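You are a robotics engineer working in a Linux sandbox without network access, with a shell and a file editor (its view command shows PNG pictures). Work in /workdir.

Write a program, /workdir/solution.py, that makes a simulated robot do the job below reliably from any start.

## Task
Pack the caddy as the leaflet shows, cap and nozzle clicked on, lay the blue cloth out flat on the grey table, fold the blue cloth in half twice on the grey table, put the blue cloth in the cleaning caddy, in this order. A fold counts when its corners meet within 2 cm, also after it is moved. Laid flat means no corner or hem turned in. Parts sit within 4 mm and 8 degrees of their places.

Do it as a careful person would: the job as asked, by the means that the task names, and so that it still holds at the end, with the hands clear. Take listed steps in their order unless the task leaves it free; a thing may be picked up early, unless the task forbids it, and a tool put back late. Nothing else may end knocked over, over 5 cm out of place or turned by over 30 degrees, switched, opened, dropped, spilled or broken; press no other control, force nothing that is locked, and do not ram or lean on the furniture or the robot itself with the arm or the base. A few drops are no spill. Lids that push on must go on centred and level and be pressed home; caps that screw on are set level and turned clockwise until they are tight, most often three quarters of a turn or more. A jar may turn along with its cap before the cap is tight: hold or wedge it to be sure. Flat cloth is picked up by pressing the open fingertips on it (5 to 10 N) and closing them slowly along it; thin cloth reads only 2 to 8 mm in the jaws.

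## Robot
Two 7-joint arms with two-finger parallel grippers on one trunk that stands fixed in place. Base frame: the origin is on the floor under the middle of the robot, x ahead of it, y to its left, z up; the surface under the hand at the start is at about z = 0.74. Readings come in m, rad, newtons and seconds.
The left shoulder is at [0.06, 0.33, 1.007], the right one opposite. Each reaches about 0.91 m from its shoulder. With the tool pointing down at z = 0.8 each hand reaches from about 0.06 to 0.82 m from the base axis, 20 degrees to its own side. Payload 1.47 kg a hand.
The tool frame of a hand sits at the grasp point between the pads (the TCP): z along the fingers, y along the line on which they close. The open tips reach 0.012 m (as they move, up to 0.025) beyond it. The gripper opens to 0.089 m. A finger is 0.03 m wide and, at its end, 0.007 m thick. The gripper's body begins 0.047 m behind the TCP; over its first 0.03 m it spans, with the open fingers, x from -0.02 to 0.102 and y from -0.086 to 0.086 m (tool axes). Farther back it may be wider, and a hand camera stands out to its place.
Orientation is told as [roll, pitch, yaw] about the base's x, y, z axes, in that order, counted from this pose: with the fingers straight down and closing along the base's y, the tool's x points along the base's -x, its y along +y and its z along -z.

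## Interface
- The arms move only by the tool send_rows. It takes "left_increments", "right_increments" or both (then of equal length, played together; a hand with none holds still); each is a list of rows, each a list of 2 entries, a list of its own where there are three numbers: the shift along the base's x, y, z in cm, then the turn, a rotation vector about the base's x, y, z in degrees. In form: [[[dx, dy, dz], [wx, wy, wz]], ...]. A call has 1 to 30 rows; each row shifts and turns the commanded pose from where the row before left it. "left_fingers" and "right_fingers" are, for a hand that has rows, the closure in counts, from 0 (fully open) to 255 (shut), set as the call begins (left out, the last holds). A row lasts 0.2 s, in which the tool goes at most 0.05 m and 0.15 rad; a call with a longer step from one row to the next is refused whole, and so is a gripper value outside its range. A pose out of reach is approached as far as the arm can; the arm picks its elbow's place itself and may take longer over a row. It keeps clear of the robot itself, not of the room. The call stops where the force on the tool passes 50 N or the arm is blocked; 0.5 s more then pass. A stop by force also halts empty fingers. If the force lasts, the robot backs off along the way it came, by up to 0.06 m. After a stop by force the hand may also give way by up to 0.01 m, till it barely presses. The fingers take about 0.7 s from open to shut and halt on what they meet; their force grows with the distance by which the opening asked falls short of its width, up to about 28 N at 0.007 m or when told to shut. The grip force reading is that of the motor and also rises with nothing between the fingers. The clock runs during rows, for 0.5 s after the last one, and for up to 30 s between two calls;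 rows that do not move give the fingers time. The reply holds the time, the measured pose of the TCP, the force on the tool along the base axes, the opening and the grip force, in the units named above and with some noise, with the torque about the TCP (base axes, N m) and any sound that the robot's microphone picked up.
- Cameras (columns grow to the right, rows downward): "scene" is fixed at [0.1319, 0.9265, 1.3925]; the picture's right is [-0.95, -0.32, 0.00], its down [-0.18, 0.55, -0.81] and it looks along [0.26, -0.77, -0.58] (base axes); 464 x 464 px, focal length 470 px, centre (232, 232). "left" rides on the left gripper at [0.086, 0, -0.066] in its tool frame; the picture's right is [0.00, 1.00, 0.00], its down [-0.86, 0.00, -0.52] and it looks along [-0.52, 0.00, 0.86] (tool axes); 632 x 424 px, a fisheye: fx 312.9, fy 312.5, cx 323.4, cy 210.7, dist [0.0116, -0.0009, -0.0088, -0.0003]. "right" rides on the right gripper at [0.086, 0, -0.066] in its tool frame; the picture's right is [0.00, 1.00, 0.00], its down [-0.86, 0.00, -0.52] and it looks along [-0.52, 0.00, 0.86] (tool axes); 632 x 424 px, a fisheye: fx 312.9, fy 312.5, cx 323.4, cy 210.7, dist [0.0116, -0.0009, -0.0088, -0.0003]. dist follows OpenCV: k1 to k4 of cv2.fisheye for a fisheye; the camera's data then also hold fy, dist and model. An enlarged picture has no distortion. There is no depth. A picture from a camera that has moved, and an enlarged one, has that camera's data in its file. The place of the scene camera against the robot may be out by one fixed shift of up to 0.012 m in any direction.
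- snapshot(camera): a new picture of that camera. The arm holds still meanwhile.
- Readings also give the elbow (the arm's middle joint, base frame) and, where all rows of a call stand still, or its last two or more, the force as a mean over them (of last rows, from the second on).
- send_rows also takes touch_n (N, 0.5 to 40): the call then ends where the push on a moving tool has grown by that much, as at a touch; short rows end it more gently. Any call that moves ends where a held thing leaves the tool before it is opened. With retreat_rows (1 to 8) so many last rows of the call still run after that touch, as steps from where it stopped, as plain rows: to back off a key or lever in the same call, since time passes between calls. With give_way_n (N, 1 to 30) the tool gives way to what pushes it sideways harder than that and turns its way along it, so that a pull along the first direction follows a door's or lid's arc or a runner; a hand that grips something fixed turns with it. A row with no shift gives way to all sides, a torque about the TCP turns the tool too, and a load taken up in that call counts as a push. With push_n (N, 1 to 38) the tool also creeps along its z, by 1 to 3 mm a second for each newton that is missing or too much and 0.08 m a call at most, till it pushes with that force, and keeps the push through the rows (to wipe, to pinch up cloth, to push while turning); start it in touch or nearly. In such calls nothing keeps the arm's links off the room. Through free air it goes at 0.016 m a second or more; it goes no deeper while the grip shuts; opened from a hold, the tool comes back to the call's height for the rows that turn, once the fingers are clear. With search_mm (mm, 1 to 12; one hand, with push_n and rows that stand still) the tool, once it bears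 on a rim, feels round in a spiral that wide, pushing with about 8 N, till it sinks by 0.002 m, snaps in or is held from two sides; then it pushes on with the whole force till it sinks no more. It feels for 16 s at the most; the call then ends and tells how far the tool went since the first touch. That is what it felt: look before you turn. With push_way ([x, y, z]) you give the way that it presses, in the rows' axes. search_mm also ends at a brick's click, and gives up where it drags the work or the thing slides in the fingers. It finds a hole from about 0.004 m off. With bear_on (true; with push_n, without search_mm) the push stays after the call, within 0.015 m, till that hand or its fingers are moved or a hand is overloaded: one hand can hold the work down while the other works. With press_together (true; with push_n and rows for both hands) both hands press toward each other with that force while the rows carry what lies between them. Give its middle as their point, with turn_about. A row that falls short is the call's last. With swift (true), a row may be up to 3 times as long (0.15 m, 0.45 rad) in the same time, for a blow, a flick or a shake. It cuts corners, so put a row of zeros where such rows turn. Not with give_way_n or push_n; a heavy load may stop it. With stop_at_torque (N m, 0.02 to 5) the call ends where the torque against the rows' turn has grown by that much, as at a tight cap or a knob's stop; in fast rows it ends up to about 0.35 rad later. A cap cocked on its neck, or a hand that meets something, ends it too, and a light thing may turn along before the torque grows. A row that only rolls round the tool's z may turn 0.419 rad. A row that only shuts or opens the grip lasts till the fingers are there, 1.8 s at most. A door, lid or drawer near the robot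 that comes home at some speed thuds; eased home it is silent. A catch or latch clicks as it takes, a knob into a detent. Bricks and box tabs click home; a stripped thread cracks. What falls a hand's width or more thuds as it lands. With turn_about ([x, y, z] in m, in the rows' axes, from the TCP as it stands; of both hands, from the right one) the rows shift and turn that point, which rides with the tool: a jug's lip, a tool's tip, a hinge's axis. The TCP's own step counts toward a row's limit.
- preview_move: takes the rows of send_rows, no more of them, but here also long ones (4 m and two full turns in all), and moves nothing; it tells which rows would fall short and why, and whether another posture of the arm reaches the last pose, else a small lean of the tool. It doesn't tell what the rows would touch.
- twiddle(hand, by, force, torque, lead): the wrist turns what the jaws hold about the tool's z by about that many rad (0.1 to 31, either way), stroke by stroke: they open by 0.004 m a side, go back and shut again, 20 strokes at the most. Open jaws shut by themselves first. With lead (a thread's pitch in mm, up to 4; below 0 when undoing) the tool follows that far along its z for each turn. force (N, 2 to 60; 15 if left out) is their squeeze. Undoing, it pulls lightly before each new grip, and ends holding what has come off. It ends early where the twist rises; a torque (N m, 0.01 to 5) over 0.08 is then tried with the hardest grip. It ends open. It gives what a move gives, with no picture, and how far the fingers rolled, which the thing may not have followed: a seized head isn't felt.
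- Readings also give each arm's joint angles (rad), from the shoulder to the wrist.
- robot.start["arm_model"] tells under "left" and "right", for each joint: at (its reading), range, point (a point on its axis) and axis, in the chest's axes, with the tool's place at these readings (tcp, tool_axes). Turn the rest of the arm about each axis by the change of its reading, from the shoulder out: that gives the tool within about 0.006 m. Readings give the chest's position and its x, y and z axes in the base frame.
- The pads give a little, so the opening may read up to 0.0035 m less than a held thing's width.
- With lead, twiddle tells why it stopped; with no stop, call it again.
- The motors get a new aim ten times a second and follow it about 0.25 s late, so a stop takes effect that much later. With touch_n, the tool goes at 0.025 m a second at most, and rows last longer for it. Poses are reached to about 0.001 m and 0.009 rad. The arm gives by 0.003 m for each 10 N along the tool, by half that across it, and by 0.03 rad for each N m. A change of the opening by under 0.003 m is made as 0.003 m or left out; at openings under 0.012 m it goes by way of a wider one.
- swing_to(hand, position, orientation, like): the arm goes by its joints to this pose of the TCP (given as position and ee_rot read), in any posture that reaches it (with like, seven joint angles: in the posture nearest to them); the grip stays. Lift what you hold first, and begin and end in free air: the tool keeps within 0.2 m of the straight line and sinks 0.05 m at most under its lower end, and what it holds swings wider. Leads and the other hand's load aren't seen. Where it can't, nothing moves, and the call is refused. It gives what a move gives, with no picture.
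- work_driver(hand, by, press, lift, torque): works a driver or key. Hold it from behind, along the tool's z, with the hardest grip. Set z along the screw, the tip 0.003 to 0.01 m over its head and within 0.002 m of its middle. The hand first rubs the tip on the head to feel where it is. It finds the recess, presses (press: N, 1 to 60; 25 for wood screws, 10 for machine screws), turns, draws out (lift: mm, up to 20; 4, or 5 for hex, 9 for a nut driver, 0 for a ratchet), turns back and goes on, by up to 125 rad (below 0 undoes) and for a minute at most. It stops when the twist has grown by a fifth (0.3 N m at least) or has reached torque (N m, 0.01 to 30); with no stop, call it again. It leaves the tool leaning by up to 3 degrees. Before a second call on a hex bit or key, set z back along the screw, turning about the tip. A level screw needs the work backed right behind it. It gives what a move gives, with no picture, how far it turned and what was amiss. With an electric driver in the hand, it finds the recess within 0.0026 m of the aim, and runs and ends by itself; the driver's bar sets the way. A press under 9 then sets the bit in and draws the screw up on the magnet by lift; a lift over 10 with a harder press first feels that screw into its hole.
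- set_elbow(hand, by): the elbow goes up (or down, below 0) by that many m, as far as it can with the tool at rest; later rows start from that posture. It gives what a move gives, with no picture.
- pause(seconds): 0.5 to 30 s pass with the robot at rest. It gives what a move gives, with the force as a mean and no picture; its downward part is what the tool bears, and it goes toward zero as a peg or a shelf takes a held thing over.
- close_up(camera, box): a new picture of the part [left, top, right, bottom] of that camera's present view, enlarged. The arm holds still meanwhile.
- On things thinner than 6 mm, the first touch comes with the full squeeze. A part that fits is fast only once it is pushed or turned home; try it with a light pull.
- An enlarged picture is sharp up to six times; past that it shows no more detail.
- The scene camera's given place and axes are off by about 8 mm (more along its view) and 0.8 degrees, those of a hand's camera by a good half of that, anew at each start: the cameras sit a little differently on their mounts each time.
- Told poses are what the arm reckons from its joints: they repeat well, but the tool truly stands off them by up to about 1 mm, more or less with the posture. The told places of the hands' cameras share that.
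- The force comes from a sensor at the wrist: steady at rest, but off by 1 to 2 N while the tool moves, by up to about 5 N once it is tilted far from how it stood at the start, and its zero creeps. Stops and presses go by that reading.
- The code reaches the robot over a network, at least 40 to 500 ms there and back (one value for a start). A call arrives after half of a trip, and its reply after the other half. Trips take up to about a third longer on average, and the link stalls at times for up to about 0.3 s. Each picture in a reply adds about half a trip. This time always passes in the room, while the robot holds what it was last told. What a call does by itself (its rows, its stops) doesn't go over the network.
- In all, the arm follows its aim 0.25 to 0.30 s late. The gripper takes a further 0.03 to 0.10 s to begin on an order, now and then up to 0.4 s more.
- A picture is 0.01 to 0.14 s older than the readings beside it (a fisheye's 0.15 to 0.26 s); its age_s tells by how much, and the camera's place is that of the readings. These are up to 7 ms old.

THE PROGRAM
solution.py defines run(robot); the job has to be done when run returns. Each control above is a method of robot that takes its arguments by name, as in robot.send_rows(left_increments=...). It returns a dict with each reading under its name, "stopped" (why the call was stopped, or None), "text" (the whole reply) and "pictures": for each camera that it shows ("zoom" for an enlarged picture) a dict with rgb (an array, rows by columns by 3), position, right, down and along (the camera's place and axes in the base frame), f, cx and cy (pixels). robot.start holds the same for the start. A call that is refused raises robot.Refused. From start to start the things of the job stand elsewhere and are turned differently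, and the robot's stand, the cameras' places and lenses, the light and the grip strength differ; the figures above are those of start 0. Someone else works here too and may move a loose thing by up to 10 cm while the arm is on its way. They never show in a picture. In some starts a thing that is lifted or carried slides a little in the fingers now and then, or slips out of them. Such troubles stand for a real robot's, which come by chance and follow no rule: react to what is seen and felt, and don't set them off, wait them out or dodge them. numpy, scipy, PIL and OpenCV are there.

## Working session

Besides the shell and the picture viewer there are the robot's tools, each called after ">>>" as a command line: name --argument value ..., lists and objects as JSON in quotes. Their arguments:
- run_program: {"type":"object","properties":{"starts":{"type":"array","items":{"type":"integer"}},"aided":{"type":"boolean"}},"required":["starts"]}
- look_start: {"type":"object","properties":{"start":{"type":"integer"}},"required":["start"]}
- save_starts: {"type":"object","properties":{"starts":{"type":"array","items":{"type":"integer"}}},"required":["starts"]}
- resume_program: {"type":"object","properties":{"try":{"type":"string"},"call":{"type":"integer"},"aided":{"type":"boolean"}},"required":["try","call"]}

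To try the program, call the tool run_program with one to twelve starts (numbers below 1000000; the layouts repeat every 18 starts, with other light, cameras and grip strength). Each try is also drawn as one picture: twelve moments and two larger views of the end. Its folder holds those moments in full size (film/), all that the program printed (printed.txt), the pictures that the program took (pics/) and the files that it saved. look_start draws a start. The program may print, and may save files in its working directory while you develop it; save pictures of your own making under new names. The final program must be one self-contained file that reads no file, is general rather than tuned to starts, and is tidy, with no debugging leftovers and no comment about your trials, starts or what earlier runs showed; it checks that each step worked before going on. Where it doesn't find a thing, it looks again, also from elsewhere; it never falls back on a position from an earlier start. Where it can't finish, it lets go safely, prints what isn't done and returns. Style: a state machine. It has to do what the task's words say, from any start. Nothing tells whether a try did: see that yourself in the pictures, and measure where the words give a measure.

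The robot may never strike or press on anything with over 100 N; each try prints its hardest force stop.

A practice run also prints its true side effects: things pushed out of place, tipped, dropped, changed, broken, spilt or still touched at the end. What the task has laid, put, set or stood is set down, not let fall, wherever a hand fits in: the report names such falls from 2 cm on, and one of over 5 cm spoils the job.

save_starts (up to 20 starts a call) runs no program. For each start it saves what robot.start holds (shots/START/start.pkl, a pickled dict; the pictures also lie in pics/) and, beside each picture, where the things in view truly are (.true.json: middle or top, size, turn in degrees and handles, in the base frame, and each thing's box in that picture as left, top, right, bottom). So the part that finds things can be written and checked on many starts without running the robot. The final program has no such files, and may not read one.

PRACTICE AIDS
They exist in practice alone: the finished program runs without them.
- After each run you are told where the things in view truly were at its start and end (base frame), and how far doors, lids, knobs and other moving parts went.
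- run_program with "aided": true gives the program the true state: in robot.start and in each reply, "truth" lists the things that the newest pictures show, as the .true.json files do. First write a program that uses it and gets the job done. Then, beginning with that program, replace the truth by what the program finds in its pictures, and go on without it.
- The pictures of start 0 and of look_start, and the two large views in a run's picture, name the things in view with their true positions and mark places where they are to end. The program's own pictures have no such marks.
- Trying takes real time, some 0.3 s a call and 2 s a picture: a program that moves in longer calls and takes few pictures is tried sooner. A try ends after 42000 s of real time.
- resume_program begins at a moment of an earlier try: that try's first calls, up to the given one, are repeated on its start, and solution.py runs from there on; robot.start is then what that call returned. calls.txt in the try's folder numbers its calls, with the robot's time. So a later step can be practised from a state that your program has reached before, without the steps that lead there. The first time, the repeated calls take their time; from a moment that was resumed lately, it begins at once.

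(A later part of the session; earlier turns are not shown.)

View /workdir/v/a.png

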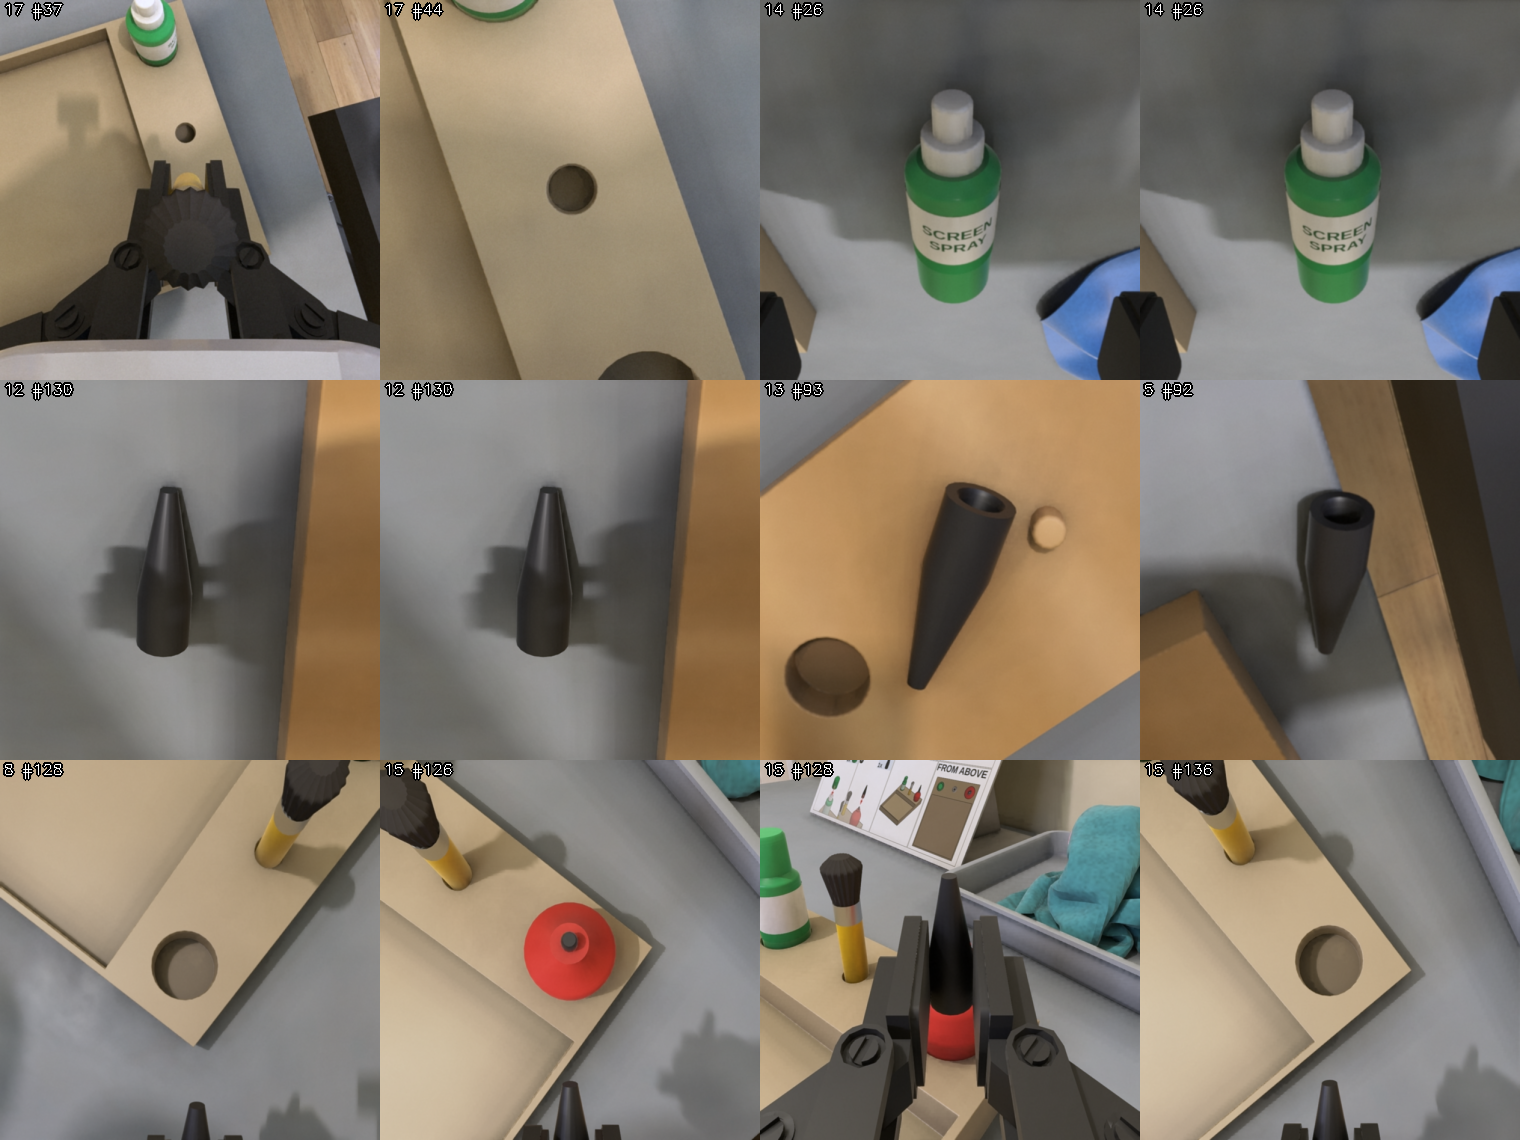

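```bash
cd /workdir; ls; wc -l src/*.py exp/lib8.py exp/lib10.py exp/lib11.py exp/rlib.py; cat src/a_base.py
```

```text
__pycache__
exp
lg.sh
mk.sh
mkp.sh
mkx.sh
mont.py
pics
runs
s2.sh
s3.sh
shots
solution.py
src
start0
summ.sh
t
tab.py
v
   256 src/a_base.py
   247 src/a_old.py
   225 src/b_sight.py
   401 src/c_parts.py
    14 src/camx.py
   139 src/d_room.py
    40 src/dev.py
    51 src/dev2.py
   176 src/e_plan.py
   469 src/g_pack.py
    57 src/xlib.py
   100 exp/lib8.py
    73 exp/lib10.py
    95 exp/lib11.py
    28 exp/rlib.py
  2371 total
from collections import Counter
from dataclasses import dataclass, replace
from functools import cached_property
from itertools import product

import cv2
import numpy as np
from scipy.optimize import least_squares
from scipy.spatial.transform import Rotation

HANDS = ("left", "right")
UP = np.array([0.0, 0.0, 1.0])
TOOL_DOWN = np.diag([-1.0, 1.0, -1.0])
FULL_GAP = 0.0887
TABLE, BOARD_TOP, CADDY_TOP, HOLE_FLOOR = 0.74, 0.758, 0.769, 0.745
NEAR_EDGE, FAR_EDGE = 0.2, 0.78


# ---------------------------------------------------------------- geometry

def unit(v):
    v = np.asarray(v, float)
    return v / np.maximum(np.linalg.norm(v, axis=-1, keepdims=True), 1e-12)


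def turn(rotvec):
    return cv2.Rodrigues(np.asarray(rotvec, float))[0]


def rotvec(matrix):
    return Rotation.from_matrix(matrix).as_rotvec()


def angle(a, b):
    return float(np.arccos(np.clip(unit(a) @ unit(b), -1.0, 1.0)))


def heading(azimuth):
    return np.array([np.cos(azimuth), np.sin(azimuth), 0.0])


def azimuth_of(v):
    return float(np.arctan2(v[1], v[0]))


def at_height(point, z):
    return np.array([point[0], point[1], z])


def tool_axes(camera_side, lean=0.0):
    """Fingers down with the camera towards that azimuth; a positive lean lifts the camera."""
    x = heading(camera_side)
    return np.column_stack([x, np.cross(-UP, x), -UP]) @ turn([0.0, lean, 0.0])


def tip_length(gap):
    """How far the fingertips reach beyond the TCP at that opening."""
    return float(np.sqrt(0.055 ** 2 - (gap / 2 - 0.008) ** 2) - 0.0289)


def other(hand):
    return "left" if hand == "right" else "right"


# ---------------------------------------------------------------- the arms

class Arm:
    """Kinematics of one arm, from the model that the robot hands out; it works on many poses at once."""

    def __init__(self, start, hand):
        model = start["arm_model"][hand]
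        chest, axes = np.array(start["chest position"]), np.array(start["chest axes"])
        self.zero = np.array(model["at"])
        self.points = np.array(model["point"]) @ axes + chest
        self.axes = unit(np.array(model["axis"]) @ axes)
        self.skews = np.cross(np.eye(3), self.axes[:, None])
        self.tcp = np.array(model["tcp"]) @ axes + chest
        self.tool = Rotation.from_matrix((np.array(model["tool_axes"]) @ axes).T).as_matrix()
        self.shoulder = self.points[0]
        self.low, self.high = np.array(model["range"]).T
        self.low[[3, 5]], self.high[5] = (0.7, -1.2), 2.7

    def forward(self, q):
        R, t = np.tile(np.eye(3), (len(q), 1, 1)), np.zeros((len(q), 3))
        points, axes = np.empty((2, len(q), 7, 3))
        for i, skew in enumerate(self.skews):
            points[:, i], axes[:, i] = R @ self.points[i] + t, R @ self.axes[i]
            by = (q[:, i] - self.zero[i])[:, None, None]
            R = R @ (np.eye(3) + np.sin(by) * skew + (1 - np.cos(by)) * skew @ skew)
            t = points[:, i] - R @ self.points[i]
        return R @ self.tcp + t, R @ self.tool, points, axes

    def postures(self, p, R):
        """Joint angles for poses, with the elbow up and the wrist bent down; not a number where out of reach."""
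        away = p - 0.25 * R[..., 2] - self.shoulder
        q = np.tile([0.0, 0.0, 0.0, 1.9, 0.0, 1.24, 0.0], (len(p), 1))
        q[:, 0] = np.arctan2(away[:, 1], away[:, 0])
        _, tool, _, axes = self.forward(q)
        across = unit(R[..., 1] - R[:, 2:, 1] * (R[..., 2] - UP) / np.minimum(R[:, 2:, 2] - 1, -0.1))
        q[:, 6] = np.arctan2((np.cross(tool[..., 1], across) * axes[:, 6]).sum(1), (tool[..., 1] * across).sum(1))
        todo = np.flatnonzero(np.linalg.norm(away, axis=1) < 0.73)
        solved = np.zeros(len(p), bool)
        for _ in range(20):
            if not len(todo):
                break
            tcp, tool, points, axes = self.forward(q[todo])
            error = np.c_[p[todo] - tcp, 0.25 * rotvec(R[todo] @ tool.transpose(0, 2, 1)), -0.05 * q[todo, 2]]
            J = np.dstack([np.cross(axes, tcp[:, None] - points), 0.25 * axes, 0 * axes[..., :1]])
            J[:, 2, 6] = 0.05
            step = np.linalg.solve(J @ J.transpose(0, 2, 1) + 2e-4 * np.eye(7), J @ error[..., None])[..., 0]
            q[todo] += step * np.minimum(1.0, 0.6 / (np.abs(step).max(1, keepdims=True) + 1e-9))
            q[:, :6] = np.clip(q[:, :6], self.low[:6], self.high[:6])
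            solved[todo] = np.abs(error[:, :6]).max(1) < 5e-4
            todo = todo[~solved[todo]]
        q[:, 6] = (q[:, 6] + np.pi) % (2 * np.pi) - np.pi
        return np.where(solved[:, None], q, np.nan)

    def posture(self, p, R):
        return self.postures(np.array([p], float), np.array([R]))[0]

    def track(self, q, path):
        """The postures that the arm passes through on rows, where it always moves its joints as little as it can."""
        postures = [q]
        for (p, R), share in product(path, (0.5, 1.0)):
            tcp, tool, points, axes = (a[0] for a in self.forward(postures[-1][None]))
            J = np.c_[np.cross(axes, tcp - points), axes]
            error = share * np.r_[p - tcp, rotvec(R @ tool.T)]
            postures.append(postures[-1] + J @ np.linalg.solve(J.T @ J + 1e-4 * np.eye(6), error))
        return np.array(postures)

    def elbow(self, q):
        return self.forward(q[None])[2][0, 3]

    def slack(self, q):
        """Room left in the tightest joint, in rad; below zero where the pose can't be held."""
        return np.nan_to_num(np.minimum(q - self.low, self.high - q).min(-1), nan=-1.0)


class Body:
    """Moves the two arms and keeps the newest readings."""

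    STEP, TURN = 0.048, 0.145

    def __init__(self, robot):
        self.robot = robot
        self.reading = robot.start
        self.arms = {hand: Arm(robot.start, hand) for hand in HANDS}

    def call(self, name, **arguments):
        reply = getattr(self.robot, name)(**arguments)
        if "left_position" in reply:
            self.reading = reply
        return reply

    def pose(self, hand):
        R = Rotation.from_euler("xyz", self.reading[hand + "_ee_rot"]).as_matrix() @ TOOL_DOWN
        return np.array(self.reading[hand + "_position"]), R

    def at(self, hand):
        return np.array(self.reading[hand + "_position"])

    def joints(self, hand):
        return np.array(self.reading[hand + "_joint angles"])

    def gap(self, hand):
        return self.reading[hand + "_finger_gap"]

    def force(self, hand):
        return np.array(self.reading[hand + "_force"])

    def follow(self, paths, gaps=None, **options):
        """Plays lists of poses, a row each; gaps sets the jaws' openings as it begins."""
        count = max(len(path) for path in paths.values())
        rows = {}
        for hand, path in paths.items():
            poses = [self.pose(hand)] + list(path) + [path[-1]] * (count - len(path))
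            rows[hand] = [[(100 * (b[0] - a[0])).tolist(), np.degrees(rotvec(b[1] @ a[1].T)).tolist()]
                          for a, b in zip(poses, poses[1:])]
        for first in range(0, count, 30):
            arguments = {hand + "_increments": rows[hand][first:first + 30] for hand in rows}
            for hand, gap in (gaps or {}).items():
                arguments[hand + "_fingers"] = int(np.clip(round(255 * (1 - gap / FULL_GAP)), 0, 255))
            reply = self.call("send_rows", **arguments, **options)
            if reply["stopped"]:
                break
        return reply

    def line(self, start, end, count):
        swing = rotvec(end[1] @ start[1].T)
        return [(start[0] + s * (end[0] - start[0]), turn(s * swing) @ start[1])
                for s in np.arange(1, count + 1) / count]

    def rows_needed(self, start, end, step):
        return max(1, int(np.ceil(max(np.linalg.norm(end[0] - start[0]) / step,
                                      np.linalg.norm(rotvec(end[1] @ start[1].T)) / self.TURN))))

    def through(self, routes, step=STEP):
        """Rows along straight legs through the given poses, the hands keeping pace leg by leg."""
        paths = {hand: [] for hand in routes}
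        last = {hand: self.pose(hand) for hand in routes}
        for leg in range(max(len(route) for route in routes.values())):
            ends = {hand: route[min(leg, len(route) - 1)] for hand, route in routes.items()}
            ends = {hand: (np.asarray(p, float), last[hand][1] if R is None else R) for hand, (p, R) in ends.items()}
            count = max(self.rows_needed(last[hand], ends[hand], step) for hand in routes)
            for hand in routes:
                paths[hand] += self.line(last[hand], ends[hand], count)
            last = ends
        return paths

    def rows_along(self, hand, poses, step=STEP):
        """Rows at an even pace along a chain of poses, keeping its sharp corners."""
        poses = [self.pose(hand)] + poses
        path, kept = [], poses[0]
        for pose, after in zip(poses[1:], poses[2:] + [None]):
            straight = after is not None and angle(pose[0] - kept[0], after[0] - pose[0]) < 0.5
            if not (straight and self.rows_needed(kept, after, step) == 1) and not np.allclose(pose[0], kept[0], atol=1e-6):
                path, kept = path + self.line(kept, pose, self.rows_needed(kept, pose, step)), pose
        return path

    def move(self, hand, p, R=None, gap=None, step=STEP, **options):
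        return self.follow(self.through({hand: [(p, R)]}, step), None if gap is None else {hand: gap}, **options)

    def still(self, hands, rows, gaps=None, **options):
        return self.follow({hand: [self.pose(hand)] * rows for hand in hands}, gaps, **options)

    def way_round(self, hand, p, R, pieces=10):
        """Poses on the way to a pose that keep the joints off their stops."""
        arm, now = self.arms[hand], self.joints(hand)
        goal = arm.posture(p, R)
        if np.isnan(goal[0]):
            return self.line(self.pose(hand), (p, R), pieces)
        shares = np.arange(pieces + 1)[:, None] / pieces
        places, turns, _, _ = arm.forward(now + shares * (goal - now))
        places[:, 2] = self.at(hand)[2] + shares[:, 0] * (p[2] - self.at(hand)[2])
        return list(zip(places[1:-1], turns[1:-1])) + [(p, R)]

    def keeps_posture(self, hand, path):
        """Whether those rows leave the elbow up and the joints off their stops."""
        arm = self.arms[hand]
        passed, usual = arm.track(self.joints(hand), path), arm.posture(*path[-1])
        return np.isnan(usual[0]) or (np.abs(passed[4:, [0, 6]]).max(initial=0) < arm.high[0] - 0.02
                                      and arm.slack(passed[-1]) > min(0.15, arm.slack(usual) - 0.08)
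                                      and arm.elbow(passed[-1])[2] > arm.elbow(usual)[2] - 0.1)

    def swing(self, hand, p, R):
        """Goes by the joints into the usual posture for a pose, and tells whether the robot would."""
        like, orientation = self.arms[hand].posture(p, R), Rotation.from_matrix(R @ TOOL_DOWN).as_euler("xyz")
        try:
            return not np.isnan(like[0]) and not self.call("swing_to", hand=hand, position=np.asarray(p).tolist(),
                                                           orientation=orientation.tolist(), like=like.tolist())["stopped"]
        except self.robot.Refused:
            return False

    def is_at(self, hand, p, R, within=0.003):
        now, turned = self.pose(hand)
        return np.linalg.norm(now - p) < within and np.linalg.norm(rotvec(R @ turned.T)) < 12 * within
```

```bash
cd /workdir; cat src/b_sight.py src/d_room.py
```

```text
# ---------------------------------------------------------------- the cameras

class View:
    """A picture with the geometry of the camera that took it; the grey table reads 1 in each colour."""

    def __init__(self, picture, tool=None, mount=np.zeros(6), grey=np.ones(3), gap=FULL_GAP):
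        self.rgb = cv2.GaussianBlur(np.float32(picture["rgb"]), (0, 0), 0.7) / np.float32(grey)
        self.origin = np.array(picture["position"], float)
        self.axes = np.array([picture["right"], picture["down"], picture["along"]], float)
        self.centre = np.array([picture["cx"], picture["cy"]], float)
        self.focal = np.array([picture["f"], picture.get("fy", picture["f"])], float)
        self.fisheye = np.array(picture["dist"], float) if picture.get("model") == "fisheye" else None
        self.size = np.array(self.rgb.shape[1::-1])
        self.tool, self.gap = tool, gap
        if tool is not None:
            self.origin = self.origin + tool[1] @ mount[:3]
            self.axes = self.axes @ turn(tool[1] @ mount[3:]).T

    def bend(self, theta):
        return theta * np.polyval(np.r_[self.fisheye[::-1], 1.0], theta ** 2)

    def pixels(self, points):
        q = (np.asarray(points, float) - self.origin) @ self.axes.T
        if self.fisheye is None:
            flat = q[..., :2] / np.maximum(q[..., 2:], 1e-3)
        else:
            radius = np.maximum(np.linalg.norm(q[..., :2], axis=-1, keepdims=True), 1e-9)
            flat = q[..., :2] / radius * self.bend(np.minimum(np.arctan2(radius, q[..., 2:]), 1.45))
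        return self.centre + self.focal * flat

    def rays(self, pixels):
        flat = (np.asarray(pixels, float) - self.centre) / self.focal
        if self.fisheye is not None:
            radius = np.maximum(np.linalg.norm(flat, axis=-1, keepdims=True), 1e-9)
            theta = radius.copy()
            for _ in range(4):
                theta += radius - self.bend(theta)
            flat = flat / radius * np.tan(np.minimum(theta, 1.5))
        return unit(np.concatenate([flat, np.ones_like(flat[..., :1])], axis=-1) @ self.axes)

    def on_level(self, pixels, z):
        rays = self.rays(pixels)
        return self.origin + rays * ((z - self.origin[2]) / np.minimum(rays[..., 2:], -1e-3))

    def sample(self, image, points):
        """The image's values where the points appear; not a number outside the picture."""
        pixels = np.float32(self.pixels(points))
        grid = pixels.reshape(-1, pixels.shape[-2], 2)
        values = cv2.remap(np.float32(image), grid[..., 0], grid[..., 1], cv2.INTER_LINEAR,
                           borderMode=cv2.BORDER_CONSTANT, borderValue=[np.nan] * 4)
        return values.reshape(pixels.shape[:-1] + image.shape[2:])

    def grain(self, point):
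        """The width of a pixel at that point."""
        return float(np.linalg.norm(point - self.origin) / self.focal[0])

    @cached_property
    def hsv(self):
        return cv2.cvtColor(self.rgb, cv2.COLOR_RGB2HSV)

    def coloured(self, name):
        hue, saturation, value = cv2.split(self.hsv)
        metre = self.focal[0] / max(self.origin[2] - 0.8, 0.08)
        if name == "dark":
            around = cv2.morphologyEx(value, cv2.MORPH_CLOSE, np.ones((int(0.035 * metre),) * 2))
            limit = 0.52 * np.minimum(around, 1.15 * np.median(value[self.on_table | (value > 0.5)]))
            return (value < limit) & (saturation * value < 0.09) & self.on_table
        if name == "white":
            around = cv2.morphologyEx(value, cv2.MORPH_OPEN, np.ones((int(0.04 * metre),) * 2))
            warm = (hue > 15) & (hue < 65) & (saturation > 0.08) & (value > 0.6)
            return (saturation < 0.24) & (warm | (value > 1.2 * np.maximum(around, 0.85)))
        (low, high), (pale, strong) = COLOURS[name]
        return ((hue - low) % 360 < high - low) & (saturation > pale) & (saturation < strong) & (value > 0.15)

    @cached_property
    def on_table(self):
        """Where the picture looks at the part of the table that the job is done on."""
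        coarse = np.dstack(np.meshgrid(*(np.arange(1.5, length, 4) for length in self.size)))
        x, y, _ = cv2.split(cv2.resize(np.float32(self.on_level(coarse, TABLE)), tuple(self.size)))
        return (x > NEAR_EDGE + 0.002) & (x < FAR_EDGE) & (np.abs(y) < 0.72)

    @cached_property
    def fingers(self):
        """Where the hand's own fingers and body stand in the picture."""
        mask = np.zeros(self.rgb.shape[:2], np.uint8)
        if self.tool is None:
            return mask > 0
        tip, inner = tip_length(self.gap), self.gap / 2
        boxes = [((inner, inner + 0.009), (tip - 0.042, tip)), ((inner, inner + 0.036), (tip - 0.075, tip - 0.04))]
        for side, (ys, zs) in product((-1, 1), boxes):
            corners = np.array(list(product((-0.016, 0.016), side * np.array(ys), zs)))
            pixels = self.pixels(self.tool[0] + corners @ self.tool[1].T)
            cv2.fillConvexPoly(mask, cv2.convexHull(np.int32(np.clip(pixels, -5000, 5000))), 1)
        return mask > 0


COLOURS = {"green": ((105, 158), (0.17, 1.1)), "red": ((-12, 14), (0.5, 1.1)), "blue": ((203, 235), (0.3, 1.1)),
           "tan": ((27, 46), (0.2, 0.44)), "wood": ((22, 64), (0.3, 0.75)), "yellow": ((37, 52), (0.72, 1.1))}


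def table_grey(view):
    """The colour that the bare table has in a picture taken from above it."""
    rgb = view.rgb[40:260, 120:-120].reshape(-1, 3)
    plain = rgb[(rgb.min(1) > 0.74 * rgb.max(1)) & (rgb.max(1) > 60)]
    chroma = plain / plain.sum(1, keepdims=True)
    off = np.linalg.norm(chroma - np.median(chroma, 0), axis=1)
    return np.median(plain[off <= np.median(off)], 0)


def across_view(view, points, tangents, outward):
    """Normals of edges as the camera sees them, to the side of outward."""
    normals = unit(np.cross(tangents, points - view.origin))
    return normals * np.sign((normals * outward).sum(-1, keepdims=True))


def edge_offsets(view, image, points, normals, reach):
    """How far along each normal the image falls most steeply, and by how much over three pixels."""
    grain = view.grain(points.mean(0))
    count = int(np.clip(2 * reach / grain, 8, 60))
    steps = np.linspace(-reach, reach, count + 1)
    probes = points[:, None] + steps[:, None] * normals[:, None]
    half = max(1.5 * grain, reach / count) * normals[:, None]
    fall = np.nan_to_num(view.sample(image, probes - half) - view.sample(image, probes + half))
    best = (fall * (1 - 0.4 * (steps / reach) ** 2)).argmax(1)
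    rows, inner = np.arange(len(points)), np.clip(best, 1, count - 1)
    before, peak, after = fall[rows, inner - 1], fall[rows, inner], fall[rows, inner + 1]
    fine = np.clip((before - after) / np.minimum(2 * (before - 2 * peak + after), -1e-6), -1, 1)
    return steps[inner] + fine * (steps[1] - steps[0]), np.where(best == inner, peak, 0.0)


def edge_equations(view, image, points, normals, pivot, reach, contrast=0.06):
    """Linear equations for the shift and turn that take a model's edges onto the picture's."""
    offsets, fall = edge_offsets(view, image, points, normals, reach)
    rays = unit(points + offsets[:, None] * normals - view.origin)
    planes = unit(normals - (normals * rays).sum(1, keepdims=True) * rays)
    rows = np.c_[planes, np.cross(points - pivot, planes)]
    return rows, ((view.origin - points) * planes).sum(1), np.clip(fall / contrast - 1, 0, 1)


def robust_solution(rows, misses, trust, scale, prior_rows, prior_misses):
    """Least squares that sets far misses aside; the priors are in units of their own spread."""
    step = np.zeros(rows.shape[1])
    for width in (4, 2, 1, 1, 1):
        weights = trust / (1 + ((misses - rows @ step) / (width * scale)) ** 2) ** 2 / (3 * scale) ** 2
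        step = np.linalg.solve(rows.T @ (weights[:, None] * rows) + prior_rows.T @ prior_rows,
                               rows.T @ (weights * misses) + prior_rows.T @ prior_misses)
    return step, float((trust * (np.abs(misses - rows @ step) < 2 * scale)).mean())


def finger_edges():
    """Points on the open fingers' outline in the tool frame, with the edges' directions and outsides."""
    edges = [((15, 51.7, -3), (15, 51.7, 8), (0, 1, 0)), ((15, 52.8, -26), (15, 52.8, -8), (0, 1, 0)),
             ((15, 47, 11.1), (15, 50.2, 11.1), (0, 0, 1)), ((-11, 44.35, 11.7), (9, 44.35, 11.7), (0, 0, 1)),
             ((-15.1, 44.35, -18), (-15.1, 44.35, 7), (-1, 0, 0))]
    rows = np.concatenate([np.c_[np.linspace(a, b, 10) / 1000, [np.subtract(b, a)] * 10, [n] * 10]
                           for a, b, n in edges])
    return np.split(np.r_[rows, rows * np.tile([1, -1, 1], 3)], 3, axis=1)


def rough_mount(view):
    """The camera's shift on its mount, from where the dark fingers stand in a whole picture."""
    p, R = view.tool
    points, tangents, outward = (a[::2] @ R.T for a in finger_edges())
    band = 0.0012 * across_view(view, p + points, tangents, outward)
    light = np.minimum(view.rgb.max(2), 0.6)
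    shifts = np.array(list(product(np.arange(-0.018, 0.0181, 0.0015), repeat=3)))
    places = p + points - (shifts @ R.T)[:, None]
    contrast = np.nan_to_num(view.sample(light, places + band) - view.sample(light, places - band))
    return np.r_[shifts[np.minimum(contrast, 0.25).sum(1).argmax()], np.zeros(3)]


def fine_mount(pictures, tool, mount, grey):
    """The camera's shift and turn on its mount, from enlarged pictures of the open fingers."""
    p, R = tool
    points, tangents, outward = (a @ R.T for a in finger_edges())
    spread, blur, met = np.r_[[0.02] * 3, [0.007] * 3, 0.0001], 0.0, 0.0
    for reach in (0.003, 0.002, 0.001, 0.0006, 0.0005):
        parts = []
        for picture in pictures:
            view = View(picture, tool, mount, grey)
            normals = across_view(view, p + points, tangents, outward)
            parts.append(edge_equations(view, -view.rgb.max(2), p + points, normals, view.origin, reach))
        rows, misses, trust = (np.concatenate(column) for column in zip(*parts))
        rows = np.c_[-rows[:, :3] @ R, -rows[:, 3:] @ R, np.ones(len(rows))]
        step, met = robust_solution(rows, misses - blur, trust, reach / 8, np.diag(1 / spread),
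                                    -np.r_[mount, blur] / spread)
        mount, blur = mount + step[:6], blur + step[6]
    return mount, met * len(pictures)


class Cameras:
    """The two hand cameras, with what has been learnt about how they sit and what colour they give."""

    def __init__(self, body):
        self.body, self.mounts, self.greys, self.lenses = body, {}, {}, {}

    def calibrate(self, hand):
        """Needs open fingers over the table; gives the whole view that it began with."""
        picture, tool = self.picture(hand), self.body.pose(hand)
        grey = table_grey(View(picture))
        mount = rough_mount(View(picture, tool, grey=grey))
        self.lenses[hand] = View(picture, tool, mount, grey)
        fingers = np.split(tool[0] + finger_edges()[0] @ tool[1].T, 2)
        mount, met = fine_mount([self.picture(hand, finger, 0.004) for finger in fingers], tool, mount, grey)
        self.mounts[hand], self.greys[hand], self.lenses[hand] = mount, grey, View(picture, tool, mount, grey)
        return self.lenses[hand], met

    def picture(self, hand, points=None, margin=0.0):
        """The whole picture, or an enlarged one of those points with a margin round them."""
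        if points is not None:
            lens, (p, R) = self.lenses[hand], self.body.pose(hand)
            points = lens.tool[0] + (np.reshape(points, (-1, 3)) - p) @ R @ lens.tool[1].T
            pixels = np.clip(lens.pixels(points), 0, lens.size)
            half = max(np.ptp(pixels, axis=0).max() / 2 + margin / lens.grain(points.mean(0)), 45)
            if half < lens.size[1] / 2:
                middle = np.clip((pixels.min(0) + pixels.max(0)) / 2, half, lens.size - half)
                box = [int(edge) for edge in np.r_[middle - half, middle - half] + [0, 0, int(2 * half), int(2 * half)]]
                return self.body.call("close_up", camera=hand, box=box)["pictures"]["zoom"]
        return self.body.call("snapshot", camera=hand)["pictures"][hand]

    def look(self, hand, points=None, margin=0.02):
        return View(self.picture(hand, points, margin), self.body.pose(hand), self.mounts[hand], self.greys[hand],
                    self.body.gap(hand))


# ---------------------------------------------------------------- what stands in the way

CELL = 0.0025
GRID = np.dstack([*np.meshgrid(np.arange(440) * CELL - 0.1, np.arange(760) * CELL - 1.0), np.full((760, 440), TABLE)])


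def to_cells(points):
    return (np.asarray(points)[..., :2] - GRID[0, 0, :2]) / CELL


def look_up(image, points):
    cells = np.clip(np.rint(to_cells(points)), 0, np.array(image.shape[::-1]) - 1).astype(int)
    return image[cells[..., 1], cells[..., 0]]


def paint(image, points, value):
    cv2.fillConvexPoly(image, cv2.convexHull(np.int32(16 * to_cells(points).reshape(-1, 2))), float(value), shift=4)
    return image


def widened(image, margin):
    width = 2 * round(margin / CELL) + 1
    shape = cv2.MORPH_ELLIPSE if width < 20 else cv2.MORPH_RECT
    return cv2.dilate(image, cv2.getStructuringElement(shape, (width, width)) if width > 3 else np.ones((3, 3)))


class Room:
    """What stands on the table, as far as it has been seen, and how high it reaches."""

    def __init__(self, shoulders):
        self.slabs, self.parts, self.packed = {}, {}, set()
        self.cloth, self.cloth_top = np.zeros(GRID.shape[:2], bool), TABLE + 0.075
        x, y = GRID[..., 0], GRID[..., 1]
        basket, desk = 0.1 * ((x > 0.69) & (y < -0.2)), 0.2 * ((x > 0.6) & (y < -0.7))
        robot = 0.33 * ((x < 0.03) & (np.abs(y) < 0.4))
        self.fixed = np.float32(TABLE + np.max([basket, desk, robot], axis=0))
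        for shoulder in shoulders:
            paint(self.fixed, shoulder + 0.07 * SPOKES, 0.92)

    def lay(self, laid):
        """Notes a slab's new place; the packed parts go along with the caddy."""
        old = self.slabs.get(laid.slab)
        for part in self.packed if laid.slab is CADDY else ():
            placed = self.parts[part]
            shift = laid.place(old.own(placed.centre)) - placed.centre
            self.parts[part] = placed.moved(shift * [1, 1, 0], turn((laid.yaw - old.yaw) * UP))
        self.slabs[laid.slab] = laid

    def doubt(self, placed):
        """How much it counts against a sighting that it is far from where the part was last seen, or from the board."""
        known = self.parts.get(placed.part, self.slabs.get(BOARD))
        return 0.0 if known is None else 0.6 * min(np.linalg.norm((placed.centre - known.centre)[:2]), 0.4) ** 1.5

    def floors(self):
        """The height of the table and of the wooden things on it."""
        image = np.full(GRID.shape[:2], TABLE, np.float32)
        for slab, laid in self.slabs.items():
            paint(image, laid.place(slab.outline), slab.top)
            for hollow in slab.pockets + [[x, y, 0] + radius * SPOKES for x, y, radius in slab.holes]:
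                paint(image, laid.place(hollow), HOLE_FLOOR)
        return image

    def supports(self, point, radius):
        """The heights that a part near that point may rest at."""
        around = point + radius * np.linspace(0, 1, 7)[:, None, None] * SPOKES
        heights = {round(float(height), 3) for height in np.unique(look_up(self.floors(), around))}
        return sorted(heights | (set(np.arange(TABLE + 0.01, self.cloth_top, 0.02)) if self.on_cloth(point) else set()))

    def on_cloth(self, point):
        return look_up(self.cloth, point + 0.03 * SPOKES).mean() > 0.45

    def bears(self, placed, within):
        """Whether there is something at the right height under the part's weight."""
        foot = placed.centre[2] - placed.part.rise(placed.axis)
        weight = placed.at(placed.part.length * (0.35 if placed.part is NOZZLE else 0.5))
        if placed.part is BRUSH and placed.axis[2] > 0.9 and abs(foot - HOLE_FLOOR) > 0.003:
            return False
        return self.on_cloth(weight) or bool((np.abs(np.array(self.supports(weight, within)) - foot) < 0.003).any())

    def heights(self, but=(), leaflet_from=0.74):
        leaflet = TABLE + np.clip(1.4 * (GRID[..., 0] - leaflet_from), 0, 0.3) * (GRID[..., 1] < 0.27)
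        inward = CELL * cv2.distanceTransform(np.uint8(self.cloth), cv2.DIST_L2, 5)
        cloth = np.minimum(TABLE + 0.004 * self.cloth + 1.5 * inward, self.cloth_top)
        image = np.float32(np.max([self.floors(), self.fixed, leaflet, cloth], axis=0))
        for slab, laid in self.slabs.items():
            if slab.pegs:
                paint(image, min(laid.place(slab.pegs), key=lambda peg: peg[0]) + 0.004 * SPOKES, slab.top + 0.009)
        for rings in (placed.rings() for part, placed in self.parts.items() if part not in but):
            for pair in zip(rings, rings[1:]):
                image = np.maximum(image, paint(np.zeros_like(image), np.array(pair), np.max(pair, axis=(0, 1))[2]))
        return image

    def hides(self, view, but=None):
        """Where the packed parts stand in a picture."""
        covers = [self.parts[part].cover(view) for part in self.packed if part is not but]
        width = 2 * round(0.002 / view.grain(view.on_level(view.size / 2, TABLE))) + 1
        return cv2.dilate(np.uint8(np.any(covers + [0 * view.fingers], axis=0)), np.ones((width, width))) > 0

    def see_cloth(self, view):
        level = GRID + 0.015 * UP
        shown = view.sample(view.fingers, level) < 0.5
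        blue = np.uint8(view.sample(view.coloured("blue") & view.on_table, level) > 0.5)
        self.cloth[shown] = cv2.morphologyEx(blue, cv2.MORPH_OPEN, np.ones((3, 3)))[shown] > 0


def box_points(xs, ys, zs, spacing):
    return np.array(list(product(*(np.linspace(a, b, int(abs(b - a) / spacing) + 2) for a, b in (xs, ys, zs)))))


def hand_shape(narrow, wide):
    """Points on the fingers and on the rest of the hand, in the tool frame, over a range of openings."""
    tip, inner, outer = tip_length(narrow), narrow / 2, wide / 2
    fingers = box_points((-0.015, 0.015), (inner, outer + 0.0075), (tip - 0.04, tip), 0.009)
    rest = np.r_[box_points((-0.02, 0.02), (outer, outer + 0.042), (-0.075, tip - 0.046), 0.02),
                 box_points((-0.02, 0.102), (0.0, 0.025), (-0.09, -0.047), 0.024),
                 box_points((-0.038, 0.038), (0.0, 0.05), (-0.15, -0.08), 0.026),
                 box_points((-0.042, 0.042), (0.0, 0.04), (-0.29, -0.17), 0.03)]
    return tuple(np.r_[points, points * [1, -1, 1]] for points in (fingers, rest))


class Obstacles:
    """Heights round the table, widened by several margins, and how far a hand keeps above them."""

    def __init__(self, heights):
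        self.maps = {margin: widened(heights, margin) for margin in (0.0025, 0.008, 0.02, 0.045)}

    def above(self, points, margin):
        return (points[..., 2] - look_up(self.maps[margin], points)).min(-1)

    def clearance(self, p, R, points, margin):
        """For each pose, the least height over the obstacles of points that ride with the tool."""
        return self.above(p[:, None] + points @ R.transpose(0, 2, 1), margin)

    def arm_clearance(self, arm, q):
        joints = arm.forward(np.nan_to_num(q))[2]
        links = np.concatenate([np.linspace(joints[:, a], joints[:, 5], 4, axis=1) for a in (3, 6)], axis=1)
        return self.above(links, 0.045) - 0.055
```

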